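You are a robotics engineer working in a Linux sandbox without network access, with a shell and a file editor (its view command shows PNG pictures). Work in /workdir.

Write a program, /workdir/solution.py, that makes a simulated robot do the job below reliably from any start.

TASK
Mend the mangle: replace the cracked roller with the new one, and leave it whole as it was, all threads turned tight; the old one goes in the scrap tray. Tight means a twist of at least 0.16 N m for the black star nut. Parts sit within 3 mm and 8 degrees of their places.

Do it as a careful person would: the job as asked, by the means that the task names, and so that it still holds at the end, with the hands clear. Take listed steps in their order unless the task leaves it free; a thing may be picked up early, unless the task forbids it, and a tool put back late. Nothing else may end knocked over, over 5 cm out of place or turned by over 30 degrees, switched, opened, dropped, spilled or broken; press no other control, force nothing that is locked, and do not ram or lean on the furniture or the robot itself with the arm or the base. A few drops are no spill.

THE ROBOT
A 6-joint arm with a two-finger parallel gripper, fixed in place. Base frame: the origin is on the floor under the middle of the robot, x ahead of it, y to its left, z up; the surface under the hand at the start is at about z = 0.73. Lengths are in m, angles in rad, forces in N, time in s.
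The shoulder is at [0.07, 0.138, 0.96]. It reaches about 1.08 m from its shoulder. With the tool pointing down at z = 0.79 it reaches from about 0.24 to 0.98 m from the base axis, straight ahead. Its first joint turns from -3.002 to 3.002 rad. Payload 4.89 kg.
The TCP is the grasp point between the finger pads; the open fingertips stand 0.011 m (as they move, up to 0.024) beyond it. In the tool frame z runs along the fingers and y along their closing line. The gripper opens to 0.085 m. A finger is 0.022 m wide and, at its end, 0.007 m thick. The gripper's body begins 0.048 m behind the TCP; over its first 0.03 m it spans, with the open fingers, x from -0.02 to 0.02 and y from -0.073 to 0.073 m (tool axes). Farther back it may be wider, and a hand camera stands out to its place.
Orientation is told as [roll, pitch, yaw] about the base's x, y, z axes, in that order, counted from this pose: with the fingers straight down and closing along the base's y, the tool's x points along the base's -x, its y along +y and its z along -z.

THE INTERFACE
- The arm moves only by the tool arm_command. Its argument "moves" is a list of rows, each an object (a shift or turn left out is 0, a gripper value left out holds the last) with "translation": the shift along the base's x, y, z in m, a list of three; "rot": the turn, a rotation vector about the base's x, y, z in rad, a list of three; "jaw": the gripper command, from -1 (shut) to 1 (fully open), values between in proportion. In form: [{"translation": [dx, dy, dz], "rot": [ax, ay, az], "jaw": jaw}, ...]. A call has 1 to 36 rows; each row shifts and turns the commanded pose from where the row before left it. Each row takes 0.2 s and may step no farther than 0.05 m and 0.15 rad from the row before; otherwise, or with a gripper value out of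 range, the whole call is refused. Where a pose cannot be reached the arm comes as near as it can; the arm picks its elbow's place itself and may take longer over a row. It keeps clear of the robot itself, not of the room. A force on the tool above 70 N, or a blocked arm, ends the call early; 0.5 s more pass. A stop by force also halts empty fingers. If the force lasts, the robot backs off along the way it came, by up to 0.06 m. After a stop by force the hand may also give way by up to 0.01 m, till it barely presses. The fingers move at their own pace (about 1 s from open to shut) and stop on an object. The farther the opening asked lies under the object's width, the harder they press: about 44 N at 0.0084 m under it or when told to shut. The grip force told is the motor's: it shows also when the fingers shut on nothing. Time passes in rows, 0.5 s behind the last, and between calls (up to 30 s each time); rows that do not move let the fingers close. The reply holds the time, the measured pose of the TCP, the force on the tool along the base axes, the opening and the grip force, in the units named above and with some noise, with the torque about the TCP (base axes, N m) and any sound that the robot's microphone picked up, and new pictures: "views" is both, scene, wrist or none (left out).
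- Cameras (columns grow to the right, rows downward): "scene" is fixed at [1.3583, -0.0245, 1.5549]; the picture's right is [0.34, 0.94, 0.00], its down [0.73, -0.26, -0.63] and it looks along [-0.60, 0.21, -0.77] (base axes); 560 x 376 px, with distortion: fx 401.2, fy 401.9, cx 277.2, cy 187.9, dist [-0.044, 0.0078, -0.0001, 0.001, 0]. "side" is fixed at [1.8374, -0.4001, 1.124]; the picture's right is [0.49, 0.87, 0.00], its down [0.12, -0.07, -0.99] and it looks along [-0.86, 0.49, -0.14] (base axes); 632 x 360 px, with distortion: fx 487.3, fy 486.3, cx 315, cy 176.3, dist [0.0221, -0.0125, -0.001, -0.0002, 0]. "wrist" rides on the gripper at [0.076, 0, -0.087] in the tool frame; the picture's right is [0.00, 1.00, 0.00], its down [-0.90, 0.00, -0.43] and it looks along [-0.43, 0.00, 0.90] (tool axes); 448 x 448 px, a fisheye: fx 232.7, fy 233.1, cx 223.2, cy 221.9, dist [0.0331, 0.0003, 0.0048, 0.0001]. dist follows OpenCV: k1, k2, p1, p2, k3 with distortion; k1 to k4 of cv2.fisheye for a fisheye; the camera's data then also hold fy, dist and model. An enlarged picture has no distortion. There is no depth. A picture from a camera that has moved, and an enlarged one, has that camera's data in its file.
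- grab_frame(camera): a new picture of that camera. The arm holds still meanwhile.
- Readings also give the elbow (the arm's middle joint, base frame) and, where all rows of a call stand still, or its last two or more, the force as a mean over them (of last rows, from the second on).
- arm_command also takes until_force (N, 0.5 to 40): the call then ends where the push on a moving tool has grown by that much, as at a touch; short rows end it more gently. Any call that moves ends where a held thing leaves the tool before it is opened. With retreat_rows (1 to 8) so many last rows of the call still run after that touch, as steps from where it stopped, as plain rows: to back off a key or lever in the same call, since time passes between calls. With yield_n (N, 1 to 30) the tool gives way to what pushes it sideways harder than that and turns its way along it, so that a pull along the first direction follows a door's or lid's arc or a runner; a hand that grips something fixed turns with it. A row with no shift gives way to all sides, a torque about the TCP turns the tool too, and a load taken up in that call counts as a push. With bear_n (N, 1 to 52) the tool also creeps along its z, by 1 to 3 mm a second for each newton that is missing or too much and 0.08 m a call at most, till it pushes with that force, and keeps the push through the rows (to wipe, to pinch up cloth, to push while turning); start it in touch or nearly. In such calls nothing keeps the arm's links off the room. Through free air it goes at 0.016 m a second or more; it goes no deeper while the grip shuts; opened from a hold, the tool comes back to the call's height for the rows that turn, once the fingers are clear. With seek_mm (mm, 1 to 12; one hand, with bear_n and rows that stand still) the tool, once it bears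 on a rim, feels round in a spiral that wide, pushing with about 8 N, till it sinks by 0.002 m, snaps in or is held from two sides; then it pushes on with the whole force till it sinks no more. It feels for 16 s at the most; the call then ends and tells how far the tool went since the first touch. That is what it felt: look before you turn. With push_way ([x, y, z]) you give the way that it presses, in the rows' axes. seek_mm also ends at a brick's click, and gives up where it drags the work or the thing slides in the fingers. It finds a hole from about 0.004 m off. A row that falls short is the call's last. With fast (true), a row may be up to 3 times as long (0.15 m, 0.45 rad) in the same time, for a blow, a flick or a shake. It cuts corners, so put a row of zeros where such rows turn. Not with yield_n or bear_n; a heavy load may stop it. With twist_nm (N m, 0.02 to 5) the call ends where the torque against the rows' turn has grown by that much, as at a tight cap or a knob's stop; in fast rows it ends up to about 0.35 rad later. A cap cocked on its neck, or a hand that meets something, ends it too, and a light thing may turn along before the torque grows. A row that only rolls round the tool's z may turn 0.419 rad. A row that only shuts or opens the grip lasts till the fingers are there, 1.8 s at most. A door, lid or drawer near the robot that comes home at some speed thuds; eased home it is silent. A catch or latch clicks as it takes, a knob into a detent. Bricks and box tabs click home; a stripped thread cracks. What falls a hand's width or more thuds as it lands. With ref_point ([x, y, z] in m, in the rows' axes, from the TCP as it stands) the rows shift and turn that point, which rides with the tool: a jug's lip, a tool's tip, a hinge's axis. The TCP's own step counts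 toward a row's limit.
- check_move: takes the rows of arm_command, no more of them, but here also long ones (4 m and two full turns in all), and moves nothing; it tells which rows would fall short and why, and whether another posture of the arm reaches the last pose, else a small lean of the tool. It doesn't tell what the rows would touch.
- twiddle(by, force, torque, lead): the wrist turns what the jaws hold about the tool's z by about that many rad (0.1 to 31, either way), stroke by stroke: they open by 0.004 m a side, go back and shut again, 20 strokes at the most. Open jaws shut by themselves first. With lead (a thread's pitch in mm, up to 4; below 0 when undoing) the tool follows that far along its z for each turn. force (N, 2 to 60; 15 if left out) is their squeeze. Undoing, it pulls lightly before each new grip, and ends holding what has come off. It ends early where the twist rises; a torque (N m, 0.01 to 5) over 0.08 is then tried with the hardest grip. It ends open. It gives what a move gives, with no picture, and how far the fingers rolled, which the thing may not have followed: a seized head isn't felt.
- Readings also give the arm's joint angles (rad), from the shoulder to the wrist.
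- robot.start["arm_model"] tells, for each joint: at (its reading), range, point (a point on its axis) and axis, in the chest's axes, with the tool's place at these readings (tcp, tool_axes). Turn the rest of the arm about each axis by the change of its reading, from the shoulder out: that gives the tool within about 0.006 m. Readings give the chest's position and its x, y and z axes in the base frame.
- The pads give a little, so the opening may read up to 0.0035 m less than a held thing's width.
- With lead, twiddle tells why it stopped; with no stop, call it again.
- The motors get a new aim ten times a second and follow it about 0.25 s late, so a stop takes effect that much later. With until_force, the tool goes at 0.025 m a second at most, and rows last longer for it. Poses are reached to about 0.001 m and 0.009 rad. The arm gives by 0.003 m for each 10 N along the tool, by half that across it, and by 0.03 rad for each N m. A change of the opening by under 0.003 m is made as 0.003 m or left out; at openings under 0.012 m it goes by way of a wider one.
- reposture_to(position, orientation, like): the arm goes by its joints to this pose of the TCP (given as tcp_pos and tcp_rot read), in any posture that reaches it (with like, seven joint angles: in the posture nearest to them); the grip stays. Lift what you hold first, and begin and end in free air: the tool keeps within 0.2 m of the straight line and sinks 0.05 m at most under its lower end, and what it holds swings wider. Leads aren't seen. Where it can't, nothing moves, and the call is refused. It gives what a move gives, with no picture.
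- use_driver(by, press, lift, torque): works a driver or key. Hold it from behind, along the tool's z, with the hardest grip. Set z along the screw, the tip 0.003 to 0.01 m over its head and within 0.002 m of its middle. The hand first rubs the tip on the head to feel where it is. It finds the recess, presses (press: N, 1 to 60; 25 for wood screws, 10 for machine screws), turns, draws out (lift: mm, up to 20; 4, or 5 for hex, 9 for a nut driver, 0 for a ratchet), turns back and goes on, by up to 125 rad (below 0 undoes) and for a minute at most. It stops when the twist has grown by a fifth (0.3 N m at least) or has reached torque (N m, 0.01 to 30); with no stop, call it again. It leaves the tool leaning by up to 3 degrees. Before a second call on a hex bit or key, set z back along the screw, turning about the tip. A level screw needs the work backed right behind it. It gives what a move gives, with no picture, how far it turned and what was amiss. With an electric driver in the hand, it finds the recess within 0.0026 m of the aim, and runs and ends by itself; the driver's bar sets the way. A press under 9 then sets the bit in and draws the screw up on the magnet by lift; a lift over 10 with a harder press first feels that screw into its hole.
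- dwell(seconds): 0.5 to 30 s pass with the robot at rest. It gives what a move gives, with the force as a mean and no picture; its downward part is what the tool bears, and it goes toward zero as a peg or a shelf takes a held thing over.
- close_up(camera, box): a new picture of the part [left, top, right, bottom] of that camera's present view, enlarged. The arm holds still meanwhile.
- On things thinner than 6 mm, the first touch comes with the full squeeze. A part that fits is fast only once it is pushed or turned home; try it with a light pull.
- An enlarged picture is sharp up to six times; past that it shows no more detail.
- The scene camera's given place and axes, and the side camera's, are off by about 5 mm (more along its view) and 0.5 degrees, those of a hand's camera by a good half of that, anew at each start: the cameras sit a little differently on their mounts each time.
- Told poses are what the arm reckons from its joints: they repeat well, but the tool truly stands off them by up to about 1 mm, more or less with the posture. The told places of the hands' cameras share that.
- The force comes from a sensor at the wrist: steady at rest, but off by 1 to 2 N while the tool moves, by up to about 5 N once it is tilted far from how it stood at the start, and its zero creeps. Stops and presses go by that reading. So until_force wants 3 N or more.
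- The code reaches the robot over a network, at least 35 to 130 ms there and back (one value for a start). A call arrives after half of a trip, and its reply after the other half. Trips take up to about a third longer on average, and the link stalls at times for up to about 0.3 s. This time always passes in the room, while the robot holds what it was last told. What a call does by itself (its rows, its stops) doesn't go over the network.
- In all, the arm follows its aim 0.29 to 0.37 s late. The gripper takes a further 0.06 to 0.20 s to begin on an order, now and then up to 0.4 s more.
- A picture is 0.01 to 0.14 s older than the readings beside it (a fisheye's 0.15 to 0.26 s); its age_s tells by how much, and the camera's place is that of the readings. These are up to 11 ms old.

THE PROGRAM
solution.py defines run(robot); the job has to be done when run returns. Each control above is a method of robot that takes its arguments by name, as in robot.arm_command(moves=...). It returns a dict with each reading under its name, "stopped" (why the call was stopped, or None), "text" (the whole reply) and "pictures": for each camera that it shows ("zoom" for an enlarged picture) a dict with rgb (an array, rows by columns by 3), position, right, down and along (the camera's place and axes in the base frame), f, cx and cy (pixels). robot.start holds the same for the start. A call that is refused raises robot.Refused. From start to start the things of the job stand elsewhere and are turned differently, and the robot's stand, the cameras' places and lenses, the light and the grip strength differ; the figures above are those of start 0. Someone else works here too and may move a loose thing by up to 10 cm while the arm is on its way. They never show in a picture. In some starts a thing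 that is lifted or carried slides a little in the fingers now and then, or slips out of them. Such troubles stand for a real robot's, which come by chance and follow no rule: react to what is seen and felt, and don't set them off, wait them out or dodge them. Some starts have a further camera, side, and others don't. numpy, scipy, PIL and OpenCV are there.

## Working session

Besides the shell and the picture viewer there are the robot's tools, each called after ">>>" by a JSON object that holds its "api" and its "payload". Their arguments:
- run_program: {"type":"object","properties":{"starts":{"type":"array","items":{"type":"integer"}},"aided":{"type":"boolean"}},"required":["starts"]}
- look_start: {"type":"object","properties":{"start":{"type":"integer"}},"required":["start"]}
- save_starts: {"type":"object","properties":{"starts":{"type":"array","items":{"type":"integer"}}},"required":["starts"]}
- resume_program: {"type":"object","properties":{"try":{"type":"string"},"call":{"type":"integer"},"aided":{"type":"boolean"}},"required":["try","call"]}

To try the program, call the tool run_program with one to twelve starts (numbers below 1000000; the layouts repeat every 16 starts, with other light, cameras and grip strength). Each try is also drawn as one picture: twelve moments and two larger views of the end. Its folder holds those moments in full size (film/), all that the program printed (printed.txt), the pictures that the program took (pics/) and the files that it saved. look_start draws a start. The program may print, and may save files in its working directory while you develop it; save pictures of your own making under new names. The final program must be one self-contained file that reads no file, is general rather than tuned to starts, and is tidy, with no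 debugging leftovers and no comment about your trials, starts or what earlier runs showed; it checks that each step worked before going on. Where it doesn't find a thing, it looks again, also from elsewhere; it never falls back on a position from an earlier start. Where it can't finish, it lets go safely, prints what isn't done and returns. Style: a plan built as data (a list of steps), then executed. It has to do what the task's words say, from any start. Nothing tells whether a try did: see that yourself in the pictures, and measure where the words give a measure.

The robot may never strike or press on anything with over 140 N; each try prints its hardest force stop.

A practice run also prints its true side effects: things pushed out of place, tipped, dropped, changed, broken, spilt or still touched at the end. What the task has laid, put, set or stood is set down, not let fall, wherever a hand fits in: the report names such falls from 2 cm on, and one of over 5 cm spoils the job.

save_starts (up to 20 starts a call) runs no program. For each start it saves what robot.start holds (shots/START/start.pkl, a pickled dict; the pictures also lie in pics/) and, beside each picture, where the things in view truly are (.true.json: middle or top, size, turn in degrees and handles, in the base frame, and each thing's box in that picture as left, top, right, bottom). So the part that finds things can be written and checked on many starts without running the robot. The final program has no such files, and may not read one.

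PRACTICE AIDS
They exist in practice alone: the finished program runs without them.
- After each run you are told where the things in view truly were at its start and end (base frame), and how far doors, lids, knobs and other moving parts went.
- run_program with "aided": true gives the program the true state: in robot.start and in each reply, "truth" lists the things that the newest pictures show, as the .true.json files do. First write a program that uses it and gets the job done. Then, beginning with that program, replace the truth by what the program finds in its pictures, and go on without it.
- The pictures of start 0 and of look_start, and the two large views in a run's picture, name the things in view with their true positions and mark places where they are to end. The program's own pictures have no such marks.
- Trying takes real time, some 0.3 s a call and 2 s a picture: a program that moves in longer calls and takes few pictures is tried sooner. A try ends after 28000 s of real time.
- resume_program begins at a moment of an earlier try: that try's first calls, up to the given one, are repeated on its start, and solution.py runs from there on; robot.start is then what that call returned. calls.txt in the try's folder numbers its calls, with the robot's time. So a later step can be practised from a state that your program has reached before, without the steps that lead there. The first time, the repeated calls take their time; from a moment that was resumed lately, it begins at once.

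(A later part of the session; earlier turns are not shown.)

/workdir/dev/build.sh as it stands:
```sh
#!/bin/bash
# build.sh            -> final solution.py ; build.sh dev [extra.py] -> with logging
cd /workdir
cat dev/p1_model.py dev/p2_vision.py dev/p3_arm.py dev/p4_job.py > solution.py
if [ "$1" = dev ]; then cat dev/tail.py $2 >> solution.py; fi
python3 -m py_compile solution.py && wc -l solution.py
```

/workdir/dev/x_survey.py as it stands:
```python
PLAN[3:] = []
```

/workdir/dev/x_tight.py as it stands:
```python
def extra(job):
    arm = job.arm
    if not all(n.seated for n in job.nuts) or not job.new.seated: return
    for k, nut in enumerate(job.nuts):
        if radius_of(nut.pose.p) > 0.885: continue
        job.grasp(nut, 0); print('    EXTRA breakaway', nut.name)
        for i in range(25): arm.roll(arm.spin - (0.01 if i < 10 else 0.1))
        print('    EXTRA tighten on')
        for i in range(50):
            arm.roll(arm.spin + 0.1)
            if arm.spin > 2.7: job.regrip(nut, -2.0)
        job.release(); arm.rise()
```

```bash
cd /workdir/dev; sed -n 381,800p p4_job.py
```

```text
        place = self.free_spot(part, taken)
        self.set_down(part, lambda: place, play=0.004)

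    def scrap(self, part):
        self.take(part)
        self.set_down(part, lambda: self.tray.pose * Pose(0.019 * Z), self.tray, 0.04, 0.006)

    def install(self, part):
        self.take(part)
        seat = part.seat + FREE_RUN * Z * (part.shape is NUT)
        self.set_down(part, lambda: self.frame.pose * seat, self.frame, part.depth - (seat.p[2] - part.seat.p[2]))

    def regrip(self, nut, spin):
        arm = self.arm
        self.release(0.011)
        arm.roll(spin)
        arm.go(upright((self.frame.pose * nut.seat).at_height(arm.aim.p[2]).p, spin))
        arm.jaws(0)
        self.note_hold(nut)
        self.mind_grip()

    def run_out(self, nut):
        """How far the hand holds the nut above its seat."""
        return self.arm.aim.p[2] - nut.grip[2] - nut.seat.p[2] - TABLE

    def unscrew(self, nut):
        self.grasp(nut, SPIN)
        for _ in range(14):
            rising = self.run_out(nut) < FREE_RUN
            if not self.arm.roll(-SPIN, PITCH * rising):
                raise Trouble(f'the {nut.name} does not turn')
            if self.run_out(nut) > FREE_RUN and self.draw_out(nut, 6):
                return
            self.regrip(nut, SPIN)
        raise Trouble(f'the {nut.name} does not come off')

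    def screw_down(self, nut):
        self.grasp(nut, -SPIN)
        for _ in range(14):
            near = self.run_out(nut) < 0.0012
            if not self.arm.roll(SPIN, PITCH * (self.run_out(nut) > 0), 0.16 if near else 0.4, twist_nm=0.15):
                return self.tighten(nut)
            self.regrip(nut, -SPIN)
        raise Trouble(f'the {nut.name} does not run down its thread')

    def tighten(self, nut):
        arm = self.arm
        if self.held is not nut:
            self.grasp(nut, 0)
        elif arm.spin > 0.5:
            self.regrip(nut, 0)
        firm = 0
        while firm < 2:
            if arm.spin > SPIN or not arm.roll(arm.spin + np.interp(arm.twist, (0.1, TIGHT), (0.06, 0.02))):
                raise Trouble(f'the {nut.name} does not get tight')
            firm = firm + 1 if arm.twist > TIGHT else 0
        self.release()
        arm.rise()
        if not self.spot([self.look()], nut) or nut.pose.p[2] - TABLE - nut.seat.p[2] > 0.002:
            raise Trouble(f'the {nut.name} is not down on the bar')

    def stand_for_mangle(self, margin, reach):
        """The free pose nearest to the mangle's home that it can be carried to, with both nuts within reach."""
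        now, clearance = self.frame.pose, self.room(self.known(*self.mangle()))
        outline = np.array([(x, y, 0) for x in np.linspace(-0.134, 0.134, 10) for y in both(0.054)] + [(x, 0, 0) for x in (-0.19, -0.14, 0.14, 0.19)])
        places = level_grid(self.home.p, 0.3, 0.01).reshape(-1, 1, 2)
        least, choices = min(clearance(now(outline)).min(), 0.015), []
        for swivel in np.radians(np.arange(-60, 61, 10)):
            change = wrap(self.home.yaw + swivel - now.yaw, np.pi)
            rooms = [clearance(now.p[:2] + share * (places - now.p[:2]) + (outline @ turn((now.yaw + share * change) * Z).T)[:, :2]).min(1)
                     for share in np.linspace(0, 1, 7)[1:]]
            studs = places + np.outer(both(STUD_X), turn((now.yaw + change) * Z)[:2, 0])
            cost = (norm(places[:, 0] - self.home.p[:2]) + 0.1 * abs(swivel) + 4 * np.maximum(margin - rooms[-1], 0)
                    + 100 * (np.min(rooms, 0) < least) + 100 * (radius_of(studs).max(1) > reach))
            choices.append((cost.min(), Pose.flat([*places[cost.argmin(), 0], TABLE], now.yaw + change)))
        cost, pose = min(choices, key=lambda choice: choice[0])
        if cost > 100:
            raise Trouble('there is no free way for the mangle')
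        return pose

    def shift_mangle(self, goal):
        """Carries the whole mangle by its bar, just clear of the table."""
        arm, frame = self.arm, self.frame
        self.grasp(self.bar, 0, 0.005 * Z)
        self.held, start = None, arm.aim
        end = goal * frame.pose.inv() * start
        arm.go(start + 0.013 * Z, step=0.003)
        arm.send(arm.rows([end + 0.013 * Z], 0.012, 0.06))
        self.put(frame, Pose.flat((arm.hand * start.inv() * frame.pose).at_height(TABLE).p, arm.hand.yaw - start.yaw + frame.pose.yaw))
        arm.send(arm.rows([arm.aim.at_height(start.p[2] - 0.001)], 0.003))
        arm.jaws(0.05)
        arm.rise()
        self.find(frame, lambda: within_reach(arm.aim.at_height(0.93)))
        if frame.off(frame.pose, goal) > 0.015:
            raise Trouble('the mangle has not arrived')

    def draw_near(self):
        if max(radius_of(self.frame.pose(nut.seat.p)) for nut in self.nuts) > 0.885:
            self.shift_mangle(self.stand_for_mangle(0.04, 0.86))

    def put_back(self):
        if self.frame.off(self.frame.pose, self.home) > 0.015:
            self.shift_mangle(self.stand_for_mangle(0.005, np.inf))

    def withdraw(self):
        self.arm.rise()
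        place = self.frame.pose.at_height(1.0).p
        self.arm.travel(within_reach(upright(place - 0.1 * outward(place), self.arm.spin)))

    def recover(self):
        """Brings the hand up into free air, with the part if that is loose in it."""
        if self.held and self.held.seated:
            self.release()
        try:
            self.mind_grip()
        except Trouble as trouble:
            print(f'  {trouble}')
        if not self.held:
            self.arm.jaws(0.05)
        self.arm.rise()


PLAN = [
    ('find the mangle', Job.find_mangle),
    ('survey the table', Job.survey),
    ('bring the mangle within reach', Job.draw_near),
    ('unscrew the {}', Job.unscrew, 'first nut'),
    ('lay the {} aside', Job.lay_aside, 'first nut'),
    ('unscrew the {}', Job.unscrew, 'second nut'),
    ('lay the {} aside', Job.lay_aside, 'second nut'),
    ('lay the {} aside', Job.lay_aside, 'spring bar'),
    ('lay the {} aside', Job.lay_aside, 'first block'),
    ('lay the {} aside', Job.lay_aside, 'second block'),
    ('put the {} in the scrap tray', Job.scrap, 'cracked roller'),
    ('fit the {}', Job.install, 'new roller'),
    ('fit the {}', Job.install, 'first block'),
    ('fit the {}', Job.install, 'second block'),
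    ('fit the {}', Job.install, 'spring bar'),
    ('set the {} on its stud', Job.install, 'first nut'),
    ('screw the {} down', Job.screw_down, 'first nut'),
    ('set the {} on its stud', Job.install, 'second nut'),
    ('screw the {} down', Job.screw_down, 'second nut'),
    ('check that the {} is tight', Job.tighten, 'first nut'),
    ('put the mangle back', Job.put_back),
    ('withdraw the hand', Job.withdraw),
]


def attempt(job, step, names):
    for _ in range(4):
        try:
            step(job, *(job.things[name] for name in names))
            return True
        except Trouble as trouble:
            print(f'  {trouble}')
            job.recover()
    return False


def run(robot):
    job = Job(robot)
    for number, (words, step, *names) in enumerate(PLAN):
        print(words.format(*names))
        if not attempt(job, step, names):
            print('Not done: ' + '; '.join(words.format(*names) for words, _, *names in PLAN[number:]))
            return
    print('The mangle is mended.')
```

```bash
cd /workdir; dev/build.sh dev dev/x_survey.py; cat dev/dbg.py dev/replay.py dev/mont.py; nproc; free -g
```

```text
1260 solution.py
import sys; sys.path.insert(0,'/workdir/dev')
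from replay import *
from mont import mont
g=load(); globals().update({k:v for k,v in g.items() if k not in('run','__name__')})
def views_of(log,fix=np.zeros(6),lo=1,hi=10**9):
    out=[]
    for i,(n,k,r) in enumerate(log):
        if lo<=i<=hi and r.get('pictures',{}).get('wrist') is not None and 'tcp_pos' in r:
            H=Pose(r['tcp_pos'],Rotation.from_euler('xyz',r['tcp_rot']).as_matrix())
            v=View(r['pictures']['wrist'],fix,[(hand_shape(r['gripper_width']),H)]); v.H=H; v.i=i; v.raw=r['pictures']['wrist']['rgb']; v.truth=r.get('truth'); v.r=r; out.append(v)
    return out
def draw(v,items,sc=2,crop=None):
    im=cv2.resize(np.ascontiguousarray(v.raw[:,:,::-1]),None,fx=sc,fy=sc,interpolation=cv2.INTER_CUBIC); U=[]
    for sh,p in items:
        pts,_=sh.edges(p.inv()(v.camera.p)); w=p(pts); k=v.sees(w,items)
        for u in v.project(w[k]): U.append(u); cv2.circle(im,tuple(np.round((u+0.5)*sc-0.5).astype(int)),1 if sc>1.5 else 0,(0,0,255),-1)
    if crop:
        c=np.clip((v.project(items[0][1].p)*sc).astype(int),crop//2,448*sc-crop//2).astype(int); im=im[c[1]-crop//2:c[1]+crop//2,c[0]-crop//2:c[0]+crop//2]
    return im
RID=[(BAR,Pose([0,0,.102])),(OLD_ROLLER,Pose([0,0,.06]))]+[(NUT,Pose([e*.12,0,.116])) for e in (-1,1)]+[(BLOCK,Pose([e*.095,0,.0826])) for e in (-1,1)]
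def truth(v,name): return [t for t in (v.truth or []) if t['name']==name and 'centre' in t]
def true_frame(v):
    t=truth(v,'mangle')[0]; y=np.radians(t['yaw']); return Pose.flat([t['centre'][0]-0.023*np.cos(y),t['centre'][1]-0.023*np.sin(y),TABLE],y)
import json
def pic_views(run,fix=np.zeros(6),w=0.085):
    out=[]; fs=sorted(glob.glob(f'/workdir/runs/{run}/pics/*_wrist.json'))
    for f in fs:
        p=json.load(open(f)); p['rgb']=cv2.imread(f[:-4]+'png')[:,:,::-1]; v=View(p,fix)
        if not out: st=pickle.load(open('/workdir/shots/%d/start.pkl'%(int(run.split('start')[1])%16),'rb')); M=v.told.inv()*Pose(st['tcp_pos'],Rotation.from_euler('xyz',st['tcp_rot']).as_matrix())
        v.H=v.told*M; v.blockers=[(hand_shape(w),v.H)]; v.raw=p['rgb']; v.i=int(os.path.basename(f)[:3])-1; out.append(v)
    return out
"""replay.py RUN : runs the present dev build on the recorded replies (pictures come in recorded order)"""
import sys,pickle,glob,os
def load(extra=''):
    g={'__name__':'sol','VERBOSE':True}
    src=''.join(open('/workdir/dev/'+f).read() for f in ('p1_model.py','p2_vision.py','p3_arm.py','p4_job.py','tail.py'))+extra
    open('/tmp/sol_dev.py','w').write(src); exec(compile(src,'/tmp/sol_dev.py','exec'),g); return g
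class End(BaseException): pass
class Fake:
    offline=True
    class Refused(Exception): pass
    def __init__(s,log,stop=None): s.log=log; s.start=log[0][2]; s.i=0; s.stop=stop or len(log)-1
    def __getattr__(s,name):
        def call(**k):
            s.i+=1
            if s.i>s.stop: raise End()
            n,kk,r=s.log[s.i]
            if n!=name or set(k)!=set(kk): print('DIVERGED at',s.i,name,list(k),n,list(kk)); raise End()
            return r
        return call
def logof(run):
    import cv2
    d='/workdir/runs/'+run; log=pickle.load(open(d+'/log.pkl','rb')); files=sorted(glob.glob(d+'/pics/*.png'),key=lambda f:int(os.path.basename(f).split('_')[0]))
    by={}
    for f in files: by.setdefault(os.path.basename(f)[:-4].split('_')[1],[]).append(f)
    for n,k,r in log:
        for c,p in r.get('pictures',{}).items(): p['rgb']=cv2.imread(by[c].pop(0))[:,:,::-1]
    return log
def replay(run,stop=None,extra='',g=None):
    g=g or load(extra)
    try: g['run'](Fake(logof(run),stop))
    except End: pass
    return g
if __name__=='__main__': replay(sys.argv[1],int(sys.argv[2]) if len(sys.argv)>2 else None)
import sys, cv2, numpy as np
def mont(files, out, cols=2, scale=1.0, labels=None):
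    ims=[cv2.imread(f) if isinstance(f,str) else f for f in files]
    ims=[cv2.resize(i,None,fx=scale,fy=scale,interpolation=cv2.INTER_AREA if scale<1 else cv2.INTER_CUBIC) if scale!=1 else i.copy() for i in ims]
    h=max(i.shape[0] for i in ims); w=max(i.shape[1] for i in ims)
    rows=(len(ims)+cols-1)//cols
    M=np.zeros((rows*h,cols*w,3),np.uint8)
    for k,i in enumerate(ims):
        if labels: cv2.putText(i,str(labels[k]),(3,14),cv2.FONT_HERSHEY_SIMPLEX,0.5,(0,255,255),1)
        r,c=divmod(k,cols); M[r*h:r*h+i.shape[0],c*w:c*w+i.shape[1]]=i
    cv2.imwrite(out,M)
if __name__=='__main__':
    mont(sys.argv[4:],sys.argv[1],int(sys.argv[2]),float(sys.argv[3]),labels=[f.split('/')[-3][-8:]+'/'+f.split('/')[-1][:-4] for f in sys.argv[4:]])
2
               total        used        free      shared  buff/cache   available
Mem:               3           0           3           0           0           3
Swap:              0           0           0
```

>>> {"api": "run_program", "payload": {"starts": [5,12,14,3,7,9,10,2], "aided": true}}

```text
start 5: the program ran to its end; ended at 37 s after 17 calls; force stops 0; side effects: none; picture: runs/011_start5/film.png
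truly, at the start (base frame, m): mangle middle [0.787, 0.152, 0.795], turned 0.0 degrees; new roller middle [0.882, 0.385, 0.757], turned -31.0 degrees; pressure block middle [0.669, 0.151, 0.813], turned 0.0 degrees; pressure block middle [0.859, 0.152, 0.812], turned 0.0 degrees; wooden spring bar middle [0.764, 0.152, 0.832], turned 0.0 degrees; black star nut middle [0.644, 0.151, 0.846], turned 0.0 degrees; black star nut middle [0.884, 0.152, 0.846], turned 0.0 degrees; cracked roller middle [0.764, 0.151, 0.79], turned 0.0 degrees; scrap tray top [0.51, 0.52, 0.734], turned -57.0 degrees
truly, at the end (base frame, m): mangle middle [0.787, 0.152, 0.795], turned 0.0 degrees; new roller middle [0.882, 0.385, 0.757], turned -31.0 degrees; pressure block middle [0.669, 0.151, 0.813], turned 0.0 degrees; pressure block middle [0.859, 0.152, 0.812], turned 0.0 degrees; wooden spring bar middle [0.764, 0.152, 0.832], turned 0.0 degrees; black star nut middle [0.644, 0.151, 0.846], turned 0.0 degrees; black star nut middle [0.884, 0.152, 0.846], turned 0.0 degrees; cracked roller middle [0.764, 0.151, 0.79], turned 0.0 degrees; scrap tray top [0.51, 0.52, 0.734], turned -57.0 degrees; roller cradle middle [0.882, 0.385, 0.739], turned -31.0 degrees; mangle leaflet middle [1.021, 0.547, 0.863], turned -48.0 degrees
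The mangle is mended.
  [end call 17, t 36, real 67]

start 12: the program ran to its end; ended at 78 s after 32 calls; force stops 0; side effects: none; picture: runs/011_start12/film.png
truly, at the start (base frame, m): mangle middle [0.9, -0.066, 0.795], turned -13.0 degrees; new roller middle [0.912, 0.18, 0.757], turned 9.0 degrees; pressure block middle [0.785, -0.04, 0.813], turned -13.0 degrees; pressure block middle [0.97, -0.082, 0.812], turned -13.0 degrees; wooden spring bar middle [0.878, -0.06, 0.832], turned -13.0 degrees; black star nut middle [0.761, -0.035, 0.846], turned -13.0 degrees; black star nut middle [0.995, -0.088, 0.846], turned -13.0 degrees; cracked roller middle [0.878, -0.062, 0.79], turned -13.0 degrees; scrap tray top [0.542, 0.025, 0.734], turned -20.0 degrees; scrap tray middle [0.542, 0.025, 0.745], turned -20.0 degrees
truly, at the end (base frame, m): mangle middle [0.824, -0.084, 0.795], turned 26.0 degrees; new roller middle [0.912, 0.18, 0.757], turned 9.0 degrees; pressure block middle [0.719, -0.136, 0.813], turned 27.0 degrees; pressure block middle [0.89, -0.052, 0.812], turned 26.0 degrees; wooden spring bar middle [0.805, -0.094, 0.832], turned 26.0 degrees; black star nut middle [0.696, -0.147, 0.846], turned 26.0 degrees; black star nut middle [0.912, -0.041, 0.846], turned 26.0 degrees; cracked roller middle [0.805, -0.093, 0.79], turned 26.0 degrees; scrap tray top [0.542, 0.025, 0.734], turned -20.0 degrees; scrap tray middle [0.542, 0.025, 0.745], turned -20.0 degrees; roller cradle middle [0.912, 0.18, 0.739], turned 9.0 degrees; mailer front wall middle [0.86, -0.11, 0.536], turned to -0.0 degrees (shut 90.0, open 0.0)
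truly, parts that move: mailer front wall turns from 90 (shut) to 0 (open) degrees: -0 at the start, -0 to -0 on the way, -0 at the end
The mangle is mended.
  [end call 32, t 78, real 131]

start 14: the program ran to its end; ended at 35 s after 17 calls; force stops 0; side effects: none; picture: runs/011_start14/film.png
truly, at the start (base frame, m): mangle middle [0.476, -0.637, 0.795], turned -74.0 degrees; new roller middle [0.678, -0.54, 0.757], turned -82.0 degrees; pressure block middle [0.442, -0.524, 0.813], turned -74.0 degrees; pressure block middle [0.496, -0.706, 0.812], turned -74.0 degrees; wooden spring bar middle [0.47, -0.615, 0.832], turned -74.0 degrees; black star nut middle [0.435, -0.5, 0.846], turned -74.0 degrees; black star nut middle [0.503, -0.73, 0.846], turned -74.0 degrees; cracked roller middle [0.469, -0.615, 0.79], turned -74.0 degrees; scrap tray top [0.553, -0.214, 0.734], turned -105.0 degrees; scrap tray middle [0.553, -0.214, 0.745], turned -105.0 degrees
truly, at the end (base frame, m): mangle middle [0.476, -0.637, 0.795], turned -74.0 degrees; new roller middle [0.678, -0.54, 0.757], turned -82.0 degrees; pressure block middle [0.442, -0.524, 0.813], turned -74.0 degrees; pressure block middle [0.496, -0.706, 0.812], turned -74.0 degrees; wooden spring bar middle [0.47, -0.615, 0.832], turned -74.0 degrees; black star nut middle [0.435, -0.5, 0.846], turned -74.0 degrees; black star nut middle [0.503, -0.73, 0.846], turned -74.0 degrees; cracked roller middle [0.469, -0.615, 0.79], turned -74.0 degrees; scrap tray top [0.553, -0.214, 0.734], turned -105.0 degrees; roller cradle middle [0.678, -0.54, 0.739], turned -82.0 degrees
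The mangle is mended.
  [end call 17, t 35, real 58]

start 3: the program ran to its end; ended at 80 s after 32 calls; force stops 0; side effects: none; picture: runs/011_start3/film.png
truly, at the start (base frame, m): mangle middle [0.966, 0.053, 0.795], turned 10.0 degrees; new roller middle [0.913, 0.235, 0.757], turned -10.0 degrees; pressure block middle [0.85, 0.033, 0.813], turned 10.0 degrees; pressure block middle [1.038, 0.065, 0.812], turned 10.0 degrees; wooden spring bar middle [0.944, 0.05, 0.832], turned 10.0 degrees; black star nut middle [0.826, 0.029, 0.846], turned 10.0 degrees; black star nut middle [1.062, 0.069, 0.846], turned 10.0 degrees; cracked roller middle [0.944, 0.049, 0.79], turned 10.0 degrees; scrap tray top [0.565, 0.095, 0.734], turned 4.0 degrees; airer winch crank middle [0.68, 0.399, 1.155], turned to 0.0 degrees (shut 0.0, open 1440.0)
truly, at the end (base frame, m): mangle middle [0.821, 0.005, 0.795], turned 19.0 degrees; new roller middle [0.913, 0.235, 0.757], turned -10.0 degrees; pressure block middle [0.71, -0.033, 0.813], turned 19.0 degrees; pressure block middle [0.89, 0.029, 0.812], turned 19.0 degrees; wooden spring bar middle [0.799, -0.001, 0.832], turned 19.0 degrees; black star nut middle [0.686, -0.041, 0.846], turned 19.0 degrees; black star nut middle [0.913, 0.037, 0.846], turned 19.0 degrees; cracked roller middle [0.801, -0.002, 0.79], turned 19.0 degrees; scrap tray top [0.565, 0.095, 0.734], turned 4.0 degrees; scrap tray middle [0.565, 0.095, 0.745], turned 4.0 degrees; roller cradle middle [0.913, 0.235, 0.739], turned -10.0 degrees
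truly, parts that move: airer winch crank turns from 0 (shut) to 1440 (open) degrees: 0 at the start, 0 to 0 on the way, 0 at the end
The mangle is mended.
  [end call 32, t 80, real 134]

start 7: the program ran to its end; ended at 37 s after 17 calls; force stops 0; side effects: none; picture: runs/011_start7/film.png
truly, at the start (base frame, m): mangle middle [0.387, -0.575, 0.795], turned -141.0 degrees; new roller middle [0.603, -0.668, 0.757], turned -138.0 degrees; pressure block middle [0.479, -0.501, 0.813], turned -141.0 degrees; pressure block middle [0.33, -0.62, 0.812], turned -141.0 degrees; wooden spring bar middle [0.405, -0.561, 0.832], turned -141.0 degrees; black star nut middle [0.498, -0.486, 0.846], turned -141.0 degrees; black star nut middle [0.311, -0.636, 0.846], turned -141.0 degrees; cracked roller middle [0.404, -0.56, 0.79], turned -141.0 degrees; scrap tray top [0.73, -0.307, 0.734], turned -130.0 degrees
truly, at the end (base frame, m): mangle middle [0.387, -0.575, 0.795], turned -141.0 degrees; new roller middle [0.603, -0.668, 0.757], turned -138.0 degrees; pressure block middle [0.479, -0.501, 0.813], turned -141.0 degrees; pressure block middle [0.33, -0.62, 0.812], turned -141.0 degrees; wooden spring bar middle [0.405, -0.561, 0.832], turned -141.0 degrees; black star nut middle [0.498, -0.486, 0.846], turned -141.0 degrees; black star nut middle [0.311, -0.636, 0.846], turned -141.0 degrees; cracked roller middle [0.404, -0.56, 0.79], turned -141.0 degrees; scrap tray top [0.73, -0.307, 0.734], turned -130.0 degrees; roller cradle middle [0.603, -0.668, 0.739], turned -138.0 degrees; scrap tray middle [0.73, -0.307, 0.745], turned -130.0 degrees; mangle leaflet middle [0.762, -0.807, 0.863], turned -139.0 degrees
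The mangle is mended.
  [end call 17, t 37, real 64]

start 9: the program ran to its end; ended at 76 s after 32 calls; force stops 0; side effects: none; picture: runs/011_start9/film.png
truly, at the start (base frame, m): mangle middle [0.931, -0.038, 0.795], turned 15.0 degrees; new roller middle [0.95, 0.178, 0.757], turned 24.0 degrees; pressure block middle [0.817, -0.069, 0.813], turned 15.0 degrees; pressure block middle [1.001, -0.019, 0.812], turned 15.0 degrees; wooden spring bar middle [0.909, -0.043, 0.832], turned 15.0 degrees; black star nut middle [0.793, -0.076, 0.846], turned 15.0 degrees; black star nut middle [1.025, -0.012, 0.846], turned 15.0 degrees; cracked roller middle [0.909, -0.044, 0.79], turned 15.0 degrees; scrap tray top [0.594, 0.006, 0.734], turned 19.0 degrees; airer winch crank middle [0.73, 0.349, 1.155], turned to 0.0 degrees (shut 0.0, open 1440.0); iron cord middle [0.626, 0.575, 0.921]
truly, at the end (base frame, m): mangle middle [0.815, -0.09, 0.795], turned 15.0 degrees; new roller middle [0.95, 0.178, 0.757], turned 24.0 degrees; pressure block middle [0.702, -0.121, 0.813], turned 15.0 degrees; pressure block middle [0.885, -0.07, 0.812], turned 15.0 degrees; wooden spring bar middle [0.794, -0.096, 0.832], turned 15.0 degrees; black star nut middle [0.677, -0.127, 0.846], turned 15.0 degrees; black star nut middle [0.909, -0.064, 0.846], turned 15.0 degrees; cracked roller middle [0.793, -0.095, 0.79], turned 15.0 degrees; scrap tray top [0.594, 0.006, 0.734], turned 19.0 degrees; scrap tray middle [0.594, 0.006, 0.745], turned 19.0 degrees; roller cradle middle [0.95, 0.178, 0.739], turned 24.0 degrees
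truly, parts that move: airer winch crank turns from 0 (shut) to 1440 (open) degrees: 0 at the start, 0 to 0 on the way, 0 at the end
The mangle is mended.
  [end call 32, t 76, real 129]

start 10: the program ran to its end; ended at 36 s after 17 calls; force stops 0; side effects: none; picture: runs/011_start10/film.png
truly, at the start (base frame, m): mangle middle [0.364, -0.558, 0.795], turned -156.0 degrees; new roller middle [0.577, -0.63, 0.757], turned -155.0 degrees; pressure block middle [0.471, -0.511, 0.813], turned -156.0 degrees; pressure block middle [0.297, -0.586, 0.812], turned -156.0 degrees; wooden spring bar middle [0.385, -0.549, 0.832], turned -157.0 degrees; black star nut middle [0.494, -0.501, 0.846], turned -156.0 degrees; black star nut middle [0.274, -0.596, 0.846], turned -156.0 degrees; cracked roller middle [0.384, -0.548, 0.79], turned -156.0 degrees; scrap tray top [0.706, -0.292, 0.734], turned -131.0 degrees
truly, at the end (base frame, m): mangle middle [0.364, -0.558, 0.795], turned -156.0 degrees; new roller middle [0.577, -0.63, 0.757], turned -155.0 degrees; pressure block middle [0.471, -0.511, 0.813], turned -156.0 degrees; pressure block middle [0.297, -0.586, 0.812], turned -156.0 degrees; wooden spring bar middle [0.385, -0.549, 0.832], turned -157.0 degrees; black star nut middle [0.494, -0.501, 0.846], turned -156.0 degrees; black star nut middle [0.274, -0.596, 0.846], turned -156.0 degrees; cracked roller middle [0.384, -0.548, 0.79], turned -156.0 degrees; scrap tray top [0.706, -0.292, 0.734], turned -131.0 degrees; roller cradle middle [0.577, -0.63, 0.739], turned -155.0 degrees; scrap tray middle [0.706, -0.292, 0.745], turned -131.0 degrees; mangle leaflet middle [0.756, -0.814, 0.863], turned -134.0 degrees
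The mangle is mended.
  [end call 17, t 36, real 64]

start 2: the program ran to its end; ended at 36 s after 17 calls; force stops 0; side effects: none; picture: runs/011_start2/film.png
truly, at the start (base frame, m): mangle middle [0.758, 0.091, 0.795], turned -54.0 degrees; new roller middle [0.812, 0.298, 0.757], turned -65.0 degrees; pressure block middle [0.69, 0.187, 0.813], turned -54.0 degrees; pressure block middle [0.8, 0.032, 0.812], turned -54.0 degrees; wooden spring bar middle [0.746, 0.11, 0.832], turned -54.0 degrees; black star nut middle [0.676, 0.207, 0.846], turned -54.0 degrees; black star nut middle [0.815, 0.012, 0.846], turned -54.0 degrees; cracked roller middle [0.745, 0.109, 0.79], turned -54.0 degrees; scrap tray top [0.459, 0.462, 0.734], turned -27.0 degrees
truly, at the end (base frame, m): mangle middle [0.758, 0.091, 0.795], turned -54.0 degrees; new roller middle [0.812, 0.298, 0.757], turned -65.0 degrees; pressure block middle [0.69, 0.187, 0.813], turned -54.0 degrees; pressure block middle [0.8, 0.032, 0.812], turned -54.0 degrees; wooden spring bar middle [0.746, 0.11, 0.832], turned -54.0 degrees; black star nut middle [0.676, 0.207, 0.846], turned -54.0 degrees; black star nut middle [0.815, 0.012, 0.846], turned -54.0 degrees; cracked roller middle [0.745, 0.109, 0.79], turned -54.0 degrees; scrap tray top [0.459, 0.462, 0.734], turned -27.0 degrees; roller cradle middle [0.812, 0.298, 0.739], turned -65.0 degrees; mangle leaflet middle [0.939, 0.465, 0.863], turned -41.0 degrees
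The mangle is mended.
  [end call 17, t 36, real 62]
```

```bash
cd /workdir; ls runs/011_start5; for s in 5 12 14 3 7 9 10 2; do echo "== $s"; grep -v "^  \[call\|^[a-z]" runs/011_start$s/trace.txt | grep -v "spot mangle ok 0.[5-9]" | cut -c1-170; done
```

```text
calls.txt
film
film.png
log.pkl
pics
printed.txt
solution.py
trace.txt
== 5
    #17 spot new roller ok 0.44/0.40 n10 [880.2 383.4 757.2] y144.0 l[0.7 1. ] ERR [-1.8 -1.6  0.2] yaw -5.0 tilt 0 10.8s
    #17 spot scrap tray ok 0.61/0.49 n10 [509.2 515.1 730. ] y124.4 l[0. 0.] (no truth) 3.5s
  fix [ -1.8   0.7   1.9 -10.9  -0.1   2.1] [764.  152.1 730. ] y0.6 l[-0. -0.] ERR [0.  0.1 0. ] yaw 0.6 tilt 0
The mangle is mended.
  [end call 17, t 36, real 67]
== 12
    #3 spot mangle ok 0.35/0.18 n5 [877.6 -76.1 730. ] y-6.4 l[0. 0.] ERR [ -0.  -15.3  -0. ] yaw 6.6 tilt 0 0.9s
    #17 spot mangle MISSED 0.34/0.25 n3 [880.9 -55.3 730. ] y-13.2 l[0. 0.] ERR [ 3.3  5.5 -0. ] yaw -0.2 tilt 0 1.2s
    #17 spot new roller ok 0.59/0.46 n10 [913.6 181.8 756.8] y8.9 l[ 0.1 -0.9] ERR [ 1.6  1.8 -0.2] yaw -0.1 tilt 0 9.4s
    #17 spot scrap tray ok 0.58/0.38 n10 [539.3  23.7 730. ] y160.0 l[-0.  0.] ERR [ -2.7  -1.3 -15. ] yaw 0.0 tilt 0 4.8s
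  fix [ 1.8  3.7  1.6 -3.3  5.   4.8] [878.1 -60.6 730. ] y-13.3 l[-0.  0.] ERR [ 0.5  0.3 -0. ] yaw -0.3 tilt 0
    #20 spot spring bar ok 0.71/0.00 n1 [877.8 -60.  831.9] y-13.1 l[-0.1 -0.2] ERR [-0.2  0.  -0.1] yaw -0.1 tilt 3 0.3s
    #22 spot spring bar ok 0.79/0.00 n1 [878.  -59.8 831.8] y-13.0 l[-0.4 -0.8] ERR [-0.   0.2 -0.2] yaw -0.0 tilt 3 0.2s
The mangle is mended.
  [end call 32, t 78, real 131]
== 14
    #17 spot new roller ok 0.58/0.42 n10 [ 681.7 -540.1  757.5] y98.6 l[-0.2 -0. ] ERR [ 3.7 -0.1  0.5] yaw 0.6 tilt 0 8.7s
    #17 spot scrap tray ok 0.50/0.43 n10 [ 548.6 -226.5  730. ] y76.5 l[ 0. -0.] (no truth) 4.9s
  fix [-0.9  0.2  1.3 -4.2 -0.7  4.3] [ 470.4 -614.6  730. ] y-73.9 l[-0.  0.] ERR [0.7 0.3 0. ] yaw 0.1 tilt 0
The mangle is mended.
  [end call 17, t 35, real 58]
== 3
    #3 spot mangle ok 0.36/0.13 n5 [929.5  47.4 730. ] y9.7 l[-0.  0.] ERR [-13.9  -1.6  -0. ] yaw -0.3 tilt 0 1.0s
    #17 spot new roller ok 0.74/0.59 n10 [912.8 236.5 756.5] y169.8 l[-0.  0.] ERR [-0.2  1.5 -0.5] yaw -0.2 tilt 0 9.9s
    #17 spot scrap tray ok 0.68/0.39 n10 [565.1  95.6 730. ] y4.2 l[-0.  0.] ERR [  0.1   0.6 -15. ] yaw 0.2 tilt 0 5.1s
  fix [-0.1 -1.5 -4.7 -5.   5.6  6.9] [943.6  50.1 730. ] y9.8 l[-0.  0.] ERR [ 0.2  1.1 -0. ] yaw -0.2 tilt 0
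    #20 spot spring bar ok 0.87/0.00 n1 [943.5  50.8 831.9] y9.7 l[-0.1 -0.1] ERR [-0.5  0.8 -0.1] yaw -0.3 tilt 3 0.2s
    #22 spot spring bar ok 0.86/0.00 n1 [943.1  50.7 831.6] y9.7 l[-0.1 -0.1] ERR [-0.9  0.7 -0.4] yaw -0.3 tilt 3 0.1s
The mangle is mended.
  [end call 32, t 80, real 134]
== 7
    #3 spot mangle ok 0.35/0.20 n5 [ 415.5 -551.7  730. ] y38.8 l[-0. -0.] ERR [10.7  8.8  0. ] yaw -0.2 tilt 0 1.0s
    #17 spot new roller ok 0.64/0.52 n10 [ 603.1 -668.7  756. ] y41.7 l[ 0.1 -0.1] ERR [ 0.1 -0.7 -1. ] yaw -0.3 tilt 0 11.7s
    #17 spot scrap tray ok 0.60/0.52 n10 [ 719.7 -316.4  730. ] y50.8 l[-0. -0.] ERR [-10.3  -9.4 -15. ] yaw 0.8 tilt 0 3.7s
  fix [-2.2 -0.6  0.9  0.1  3.9 -0.4] [ 404.3 -560.5  730. ] y38.7 l[0. 0.] ERR [-0.5  0.1  0. ] yaw -0.3 tilt 0
The mangle is mended.
  [end call 17, t 37, real 64]
== 9
    #17 spot new roller ok 0.70/0.44 n10 [948.6 176.4 757.5] y24.4 l[-0.1  0.1] ERR [-1.4 -1.6  0.5] yaw 0.4 tilt 0 9.7s
    #17 spot scrap tray ok 0.63/0.27 n10 [593.7   3.4 730. ] y17.7 l[-0.  0.] ERR [ -0.3  -2.6 -15. ] yaw -1.3 tilt 0 4.6s
  fix [ 0.5 -0.8  1.3 -5.8  0.5  3.6] [908.3 -44.3 730. ] y15.4 l[-0.  0.] ERR [-0.5 -0.3  0. ] yaw 0.4 tilt 0
    #20 spot spring bar ok 0.86/0.00 n1 [908.1 -43.2 831.9] y15.2 l[-0.1 -0.3] ERR [-0.9 -0.2 -0.1] yaw 0.2 tilt 3 0.3s
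    #22 spot spring bar ok 0.88/0.00 n1 [908.  -43.2 831.8] y15.2 l[-0.1 -0.4] ERR [-1.  -0.2 -0.2] yaw 0.2 tilt 3 0.3s
The mangle is mended.
  [end call 32, t 76, real 129]
== 10
    #3 spot mangle ok 0.38/0.22 n5 [ 397.2 -543.9  730. ] y23.3 l[ 0. -0.] ERR [12.2  4.7 -0. ] yaw -0.7 tilt 0 1.0s
    #17 spot new roller ok 0.57/0.48 n10 [ 577.  -632.9  756.7] y24.7 l[ 0.1 -0.3] ERR [ 0.  -2.9 -0.3] yaw -0.3 tilt 0 11.8s
    #17 spot scrap tray ok 0.56/0.20 n10 [ 696.9 -302.5  730. ] y50.4 l[-0. -0.] ERR [ -9.1 -10.5 -15. ] yaw 1.4 tilt 0 3.9s
  fix [-1.7  1.2 -0.5  0.5  4.5  8.1] [ 384.6 -548.3  730. ] y23.0 l[0. 0.] ERR [-0.4  0.3 -0. ] yaw -1.0 tilt 0
The mangle is mended.
  [end call 17, t 36, real 64]
== 2
    #17 spot new roller ok 0.67/0.56 n10 [813.4 297.8 756.9] y115.2 l[0.3 0.2] ERR [ 1.4 -0.2 -0.1] yaw 0.2 tilt 0 10.7s
    #17 spot scrap tray ok 0.55/0.37 n10 [464.3 456.5 730. ] y154.1 l[ 0. -0.] (no truth) 5.2s
  fix [-0.7 -0.3 -0.7 -5.2 -2.7  3.9] [745.5 109.6 730. ] y-54.6 l[-0.  0.] ERR [ 1.  0. -0.] yaw -0.6 tilt 0
The mangle is mended.
  [end call 17, t 36, real 62]
```

```bash
cd /workdir; dev/build.sh dev dev/x_tight.py
```

```text
1271 solution.py
```

>>> {"api": "run_program", "payload": {"starts": [18,19,20,21,22,23,24,25], "aided": true}}

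```text
start 18: the program ran to its end; ended at 1054 s after 642 calls; force stops 0; side effects: none; picture: runs/012_start18/film.png
truly, at the start (base frame, m): mangle middle [0.758, 0.091, 0.795], turned -54.0 degrees; new roller middle [0.812, 0.298, 0.757], turned -65.0 degrees; pressure block middle [0.69, 0.187, 0.813], turned -54.0 degrees; pressure block middle [0.8, 0.032, 0.812], turned -54.0 degrees; wooden spring bar middle [0.746, 0.11, 0.832], turned -54.0 degrees; black star nut middle [0.676, 0.207, 0.846], turned -54.0 degrees; black star nut middle [0.815, 0.012, 0.846], turned -54.0 degrees; cracked roller middle [0.745, 0.109, 0.79], turned -54.0 degrees; scrap tray top [0.459, 0.462, 0.734], turned -27.0 degrees
truly, at the end (base frame, m): mangle middle [0.758, 0.091, 0.795], turned -54.0 degrees; new roller middle [0.744, 0.109, 0.79], turned -54.0 degrees; pressure block middle [0.69, 0.187, 0.813], turned -54.0 degrees; pressure block middle [0.801, 0.032, 0.812], turned -54.0 degrees; wooden spring bar middle [0.746, 0.11, 0.831], turned -54.0 degrees; black star nut middle [0.675, 0.207, 0.845], turned 106.0 degrees; black star nut middle [0.815, 0.011, 0.845], turned -60.0 degrees; cracked roller middle [0.46, 0.463, 0.749], turned -28.0 degrees; scrap tray top [0.459, 0.462, 0.734], turned -27.0 degrees; roller cradle middle [0.812, 0.298, 0.739], turned -65.0 degrees
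truly, parts that move: airer winch crank turns from 0 (shut) to 1440 (open) degrees: 0 at the start, 0 to 0 on the way, 0 at the end
The mangle is mended.
  [end call 642, t 1054, real 1967]

start 19: the program ran to its end; ended at 888 s after 550 calls; force stops 0; side effects: none; picture: runs/012_start19/film.png
truly, at the start (base frame, m): mangle middle [0.966, 0.053, 0.795], turned 10.0 degrees; new roller middle [0.913, 0.235, 0.757], turned -10.0 degrees; pressure block middle [0.85, 0.033, 0.813], turned 10.0 degrees; pressure block middle [1.038, 0.065, 0.812], turned 10.0 degrees; wooden spring bar middle [0.944, 0.05, 0.832], turned 10.0 degrees; black star nut middle [0.826, 0.029, 0.846], turned 10.0 degrees; black star nut middle [1.062, 0.07, 0.846], turned 10.0 degrees; cracked roller middle [0.944, 0.049, 0.79], turned 10.0 degrees; scrap tray top [0.565, 0.095, 0.734], turned 4.0 degrees; airer winch crank middle [0.68, 0.399, 1.155], turned to 0.0 degrees (shut 0.0, open 1440.0); scrap tray middle [0.565, 0.095, 0.745], turned 4.0 degrees
truly, at the end (base frame, m): mangle middle [0.961, 0.051, 0.795], turned 10.0 degrees; new roller middle [0.939, 0.048, 0.79], turned 10.0 degrees; pressure block middle [0.846, 0.031, 0.813], turned 10.0 degrees; pressure block middle [1.033, 0.064, 0.812], turned 10.0 degrees; wooden spring bar middle [0.939, 0.047, 0.831], turned 10.0 degrees; black star nut middle [0.821, 0.026, 0.845], turned 171.0 degrees; black star nut middle [1.057, 0.068, 0.845], turned 42.0 degrees; cracked roller middle [0.565, 0.096, 0.749], turned 5.0 degrees; scrap tray top [0.565, 0.095, 0.734], turned 4.0 degrees; roller cradle middle [0.913, 0.235, 0.739], turned -10.0 degrees; scrap tray middle [0.565,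 0.095, 0.745], turned 4.0 degrees; mangle leaflet middle [0.882, 0.444, 0.863], turned -1.0 degrees
truly, parts that move: airer winch crank turns from 0 (shut) to 1440 (open) degrees: 0 at the start, 0 to 0 on the way, 0 at the end
The mangle is mended.
  [end call 550, t 888, real 1619]

start 20: the program ran to its end; ended at 935 s after 629 calls; force stops 0; side effects: none; picture: runs/012_start20/film.png
truly, at the start (base frame, m): mangle middle [0.709, 0.162, 0.795], turned -64.0 degrees; new roller middle [0.852, 0.301, 0.757], turned -38.0 degrees; pressure block middle [0.657, 0.268, 0.813], turned -64.0 degrees; pressure block middle [0.741, 0.097, 0.812], turned -64.0 degrees; wooden spring bar middle [0.7, 0.183, 0.832], turned -64.0 degrees; black star nut middle [0.646, 0.29, 0.846], turned -64.0 degrees; black star nut middle [0.752, 0.075, 0.846], turned -64.0 degrees; cracked roller middle [0.699, 0.182, 0.79], turned -64.0 degrees; scrap tray top [0.516, 0.458, 0.734], turned -63.0 degrees; scrap tray middle [0.516, 0.458, 0.745], turned -63.0 degrees
truly, at the end (base frame, m): mangle middle [0.708, 0.162, 0.795], turned -64.0 degrees; new roller middle [0.699, 0.183, 0.79], turned -64.0 degrees; pressure block middle [0.656, 0.268, 0.812], turned -64.0 degrees; pressure block middle [0.741, 0.097, 0.812], turned -64.0 degrees; wooden spring bar middle [0.699, 0.182, 0.831], turned -64.0 degrees; black star nut middle [0.645, 0.29, 0.845], turned -28.0 degrees; black star nut middle [0.751, 0.075, 0.845], turned -122.0 degrees; cracked roller middle [0.518, 0.458, 0.749], turned -63.0 degrees; scrap tray top [0.516, 0.458, 0.734], turned -63.0 degrees; roller cradle middle [0.852, 0.301, 0.739], turned -38.0 degrees
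truly, parts that move: airer winch crank turns from 0 (shut) to 1440 (open) degrees: 0 at the start, 0 to 0 on the way, 0 at the end
The mangle is mended.
  [end call 629, t 935, real 1775]

start 21: the program ran to its end; ended at 1041 s after 645 calls; force stops 0; side effects: none; picture: runs/012_start21/film.png
truly, at the start (base frame, m): mangle middle [0.787, 0.152, 0.795], turned 0.0 degrees; new roller middle [0.882, 0.385, 0.757], turned -31.0 degrees; pressure block middle [0.669, 0.151, 0.813], turned 0.0 degrees; pressure block middle [0.859, 0.152, 0.812], turned 0.0 degrees; wooden spring bar middle [0.764, 0.152, 0.832], turned 0.0 degrees; black star nut middle [0.644, 0.151, 0.846], turned 0.0 degrees; black star nut middle [0.884, 0.152, 0.846], turned 0.0 degrees; cracked roller middle [0.764, 0.151, 0.79], turned 0.0 degrees; scrap tray top [0.511, 0.52, 0.734], turned -57.0 degrees
truly, at the end (base frame, m): mangle middle [0.787, 0.152, 0.795], turned 0.0 degrees; new roller middle [0.765, 0.152, 0.79], turned -180.0 degrees; pressure block middle [0.67, 0.151, 0.812], turned 0.0 degrees; pressure block middle [0.86, 0.152, 0.812], turned 0.0 degrees; wooden spring bar middle [0.765, 0.152, 0.831], turned 0.0 degrees; black star nut middle [0.644, 0.151, 0.845], turned -43.0 degrees; black star nut middle [0.884, 0.152, 0.845], turned 6.0 degrees; cracked roller middle [0.51, 0.52, 0.749], turned 123.0 degrees; scrap tray top [0.511, 0.52, 0.734], turned -57.0 degrees; roller cradle middle [0.882, 0.385, 0.739], turned -31.0 degrees; mailer right front ear middle [0.708, 0.128, 0.536], turned to -0.0 degrees (shut 90.0, open 0.0); mangle leaflet middle [1.021, 0.547, 0.863], turned -48.0 degrees; mailer front wall middle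 [0.637, 0.198, 0.536], turned to -0.0 degrees (shut 90.0, open 0.0)
truly, parts that move: mailer right front ear turns from 90 (shut) to 0 (open) degrees: -0 at the start, -0 to -0 on the way, -0 at the end; mailer front wall turns from 90 (shut) to 0 (open) degrees: -0 at the start, -0 to -0 on the way, -0 at the end; mailer left front ear turns from 90 (shut) to 0 (open) degrees: -0 at the start, -0 to -0 on the way, -0 at the end; airer winch crank turns from 0 (shut) to 1440 (open) degrees: 0 at the start, 0 to 0 on the way, 0 at the end
The mangle is mended.
  [end call 645, t 1041, real 1955]

start 22: the program ran to its end; ended at 979 s after 631 calls; force stops 0; side effects: none; picture: runs/012_start22/film.png
truly, at the start (base frame, m): mangle middle [0.498, 0.638, 0.795], turned 32.0 degrees; new roller middle [0.472, 0.83, 0.757], turned 3.0 degrees; pressure block middle [0.399, 0.575, 0.813], turned 32.0 degrees; pressure block middle [0.56, 0.676, 0.812], turned 32.0 degrees; wooden spring bar middle [0.479, 0.627, 0.832], turned 32.0 degrees; black star nut middle [0.378, 0.562, 0.846], turned 32.0 degrees; black star nut middle [0.581, 0.69, 0.846], turned 32.0 degrees; cracked roller middle [0.479, 0.625, 0.79], turned 32.0 degrees; scrap tray top [0.138, 0.714, 0.734], turned -20.0 degrees
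truly, at the end (base frame, m): mangle middle [0.498, 0.638, 0.795], turned 32.0 degrees; new roller middle [0.48, 0.626, 0.79], turned 32.0 degrees; pressure block middle [0.398, 0.576, 0.813], turned 32.0 degrees; pressure block middle [0.56, 0.677, 0.812], turned 32.0 degrees; wooden spring bar middle [0.478, 0.626, 0.831], turned 32.0 degrees; black star nut middle [0.377, 0.562, 0.846], turned 143.0 degrees; black star nut middle [0.581, 0.69, 0.845], turned 22.0 degrees; cracked roller middle [0.138, 0.715, 0.749], turned -20.0 degrees; scrap tray top [0.138, 0.714, 0.734], turned -20.0 degrees; roller cradle middle [0.472, 0.83, 0.739], turned 3.0 degrees; mangle leaflet middle [0.495, 1.046, 0.863], turned -4.0 degrees
truly, parts that move: airer winch crank turns from 0 (shut) to 1440 (open) degrees: 0 at the start, 0 to 0 on the way, 0 at the end
The mangle is mended.
  [end call 631, t 978, real 1811]

start 23: the program ran to its end; ended at 659 s after 313 calls; force stops 0; side effects: mg worn is still touched; picture: runs/012_start23/film.png
truly, at the start (base frame, m): mangle middle [0.387, -0.575, 0.795], turned -141.0 degrees; new roller middle [0.603, -0.668, 0.757], turned -138.0 degrees; pressure block middle [0.479, -0.501, 0.813], turned -141.0 degrees; pressure block middle [0.33, -0.62, 0.812], turned -141.0 degrees; wooden spring bar middle [0.405, -0.561, 0.832], turned -141.0 degrees; black star nut middle [0.498, -0.486, 0.846], turned -141.0 degrees; black star nut middle [0.311, -0.636, 0.846], turned -141.0 degrees; cracked roller middle [0.404, -0.56, 0.79], turned -141.0 degrees; scrap tray top [0.73, -0.307, 0.734], turned -130.0 degrees
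truly, at the end (base frame, m): mangle middle [0.387, -0.575, 0.795], turned -141.0 degrees; new roller middle [0.603, -0.668, 0.757], turned -138.0 degrees; pressure block middle [0.514, -0.361, 0.743], turned -141.0 degrees; pressure block middle [0.414, -0.71, 0.743], turned -140.0 degrees; wooden spring bar middle [0.334, -0.46, 0.736], turned -141.0 degrees; black star nut middle [0.614, -0.52, 0.738], turned -82.0 degrees; black star nut middle [0.334, -0.751, 0.738], turned -84.0 degrees; cracked roller middle [0.404, -0.56, 1.042], turned -130.0 degrees; scrap tray top [0.73, -0.307, 0.734], turned -130.0 degrees; roller cradle middle [0.603, -0.668, 0.739], turned -138.0 degrees
truly, parts that move: airer winch crank turns from 0 (shut) to 1440 (open) degrees: 0 at the start, 0 to 0 on the way, 0 at the end
  the scrap tray is not seen from near by
  the scrap tray is not seen from near by
  the scrap tray is not seen from near by
  the scrap tray is not seen from near by
Not done: put the cracked roller in the scrap tray; fit the new roller; fit the first block; fit the second block; fit the spring bar; set the first nut on its stud; screw the first nut down; set the second nut on its stud; screw the second nut down; check that the first nut is tight; put the mangle back; withdraw the hand
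  [end call 313, t 659, real 1084]

start 24: the program ran to its end; ended at 333 s after 176 calls; force stops 4, the hardest at 100 N; side effects: mg block0 is still touched; airer crank is still touched; picture: runs/012_start24/film.png
truly, at the start (base frame, m): mangle middle [0.878, -0.037, 0.795], turned -28.0 degrees; new roller middle [0.855, 0.153, 0.757], turned -8.0 degrees; pressure block middle [0.774, 0.019, 0.813], turned -29.0 degrees; pressure block middle [0.941, -0.071, 0.812], turned -28.0 degrees; wooden spring bar middle [0.858, -0.025, 0.832], turned -29.0 degrees; black star nut middle [0.752, 0.031, 0.846], turned -28.0 degrees; black star nut middle [0.963, -0.083, 0.846], turned -28.0 degrees; cracked roller middle [0.858, -0.026, 0.79], turned -28.0 degrees; scrap tray top [0.547, 0.007, 0.734], turned 13.0 degrees; airer winch crank middle [0.68, 0.349, 1.155], turned to 0.0 degrees (shut 0.0, open 1440.0); scrap tray middle [0.547, 0.007, 0.745], turned 13.0 degrees
truly, at the end (base frame, m): mangle middle [0.841, -0.05, 0.795], turned -49.0 degrees; new roller middle [0.855, 0.153, 0.757], turned -8.0 degrees; pressure block middle [0.7, 0.201, 0.88], turned -48.0 degrees; pressure block middle [0.888, -0.105, 0.812], turned -49.0 degrees; wooden spring bar middle [0.679, -0.177, 0.736], turned 176.0 degrees; black star nut middle [0.657, 0.154, 0.738], turned 9.0 degrees; black star nut middle [0.717, -0.097, 0.738], turned 12.0 degrees; cracked roller middle [0.827, -0.033, 0.79], turned -49.0 degrees; scrap tray top [0.547, 0.007, 0.734], turned 13.0 degrees; roller cradle middle [0.855, 0.153, 0.739], turned -8.0 degrees; mangle leaflet middle [0.871, 0.406, 0.863], turned -3.0 degrees; airer winch crank middle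 [0.68, 0.349, 1.155], turned to 0.0 degrees (shut 0.0, open 1440.0); scrap tray middle [0.547, 0.007, 0.745], turned 13.0 degrees
truly, parts that move: airer winch crank turns from 0 (shut) to 1440 (open) degrees: 0 at the start, 0 to 0 on the way, 0 at the end; mailer left front ear turns from 90 (shut) to 0 (open) degrees: -0 at the start, -0 to -0 on the way, -0 at the end; mailer front wall turns from 90 (shut) to 0 (open) degrees: -0 at the start, -0 to -0 on the way, -0 at the end
  the arm was stopped (stopped in row 6: the force on the tool passed its limit at 75 N (the readings are from after the stop); the commanded pose is now the measured one)
  the arm was stopped (stopped in row 4: the force on the tool passed its limit at 72 N (the readings are from after the stop); the commanded pose is now the measured one)
  the arm was stopped (stopped in row 4: the force on the tool passed its limit at 82 N (the readings are from after the stop); the commanded pose is now the measured one)
  the arm was stopped (stopped in row 4: the force on the tool passed its limit at 100 N (the readings are from after the stop); the commanded pose is now the measured one)
Not done: lay the first block aside; lay the second block aside; put the cracked roller in the scrap tray; fit the new roller; fit the first block; fit the second block; fit the spring bar; set the first nut on its stud; screw the first nut down; set the second nut on its stud; screw the second nut down; check that the first nut is tight; put the mangle back; withdraw the hand
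  [end call 176, t 333, real 558]

start 25: the program ran to its end; ended at 1014 s after 576 calls; force stops 0; side effects: none; picture: runs/012_start25/film.png
truly, at the start (base frame, m): mangle middle [0.931, -0.038, 0.795], turned 15.0 degrees; new roller middle [0.95, 0.179, 0.757], turned 24.0 degrees; pressure block middle [0.817, -0.069, 0.813], turned 15.0 degrees; pressure block middle [1.001, -0.019, 0.812], turned 15.0 degrees; wooden spring bar middle [0.909, -0.043, 0.832], turned 15.0 degrees; black star nut middle [0.793, -0.075, 0.846], turned 15.0 degrees; black star nut middle [1.025, -0.012, 0.846], turned 15.0 degrees; cracked roller middle [0.909, -0.044, 0.79], turned 15.0 degrees; scrap tray top [0.594, 0.007, 0.734], turned 19.0 degrees; scrap tray middle [0.594, 0.007, 0.745], turned 19.0 degrees
truly, at the end (base frame, m): mangle middle [0.931, -0.038, 0.795], turned 15.0 degrees; new roller middle [0.909, -0.043, 0.79], turned 15.0 degrees; pressure block middle [0.818, -0.069, 0.812], turned 15.0 degrees; pressure block middle [1.001, -0.019, 0.812], turned 15.0 degrees; wooden spring bar middle [0.909, -0.044, 0.831], turned 15.0 degrees; black star nut middle [0.793, -0.076, 0.845], turned -9.0 degrees; black star nut middle [1.025, -0.012, 0.845], turned -149.0 degrees; cracked roller middle [0.594, 0.007, 0.749], turned 19.0 degrees; scrap tray top [0.595, 0.007, 0.734], turned 19.0 degrees; scrap tray middle [0.595, 0.007, 0.745], turned 19.0 degrees; roller cradle middle [0.95, 0.179, 0.739], turned 24.0 degrees
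truly, parts that move: airer winch crank turns from 0 (shut) to 1440 (open) degrees: 0 at the start, 0 to 0 on the way, 0 at the end
The mangle is mended.
  [end call 576, t 1014, real 1831]
```

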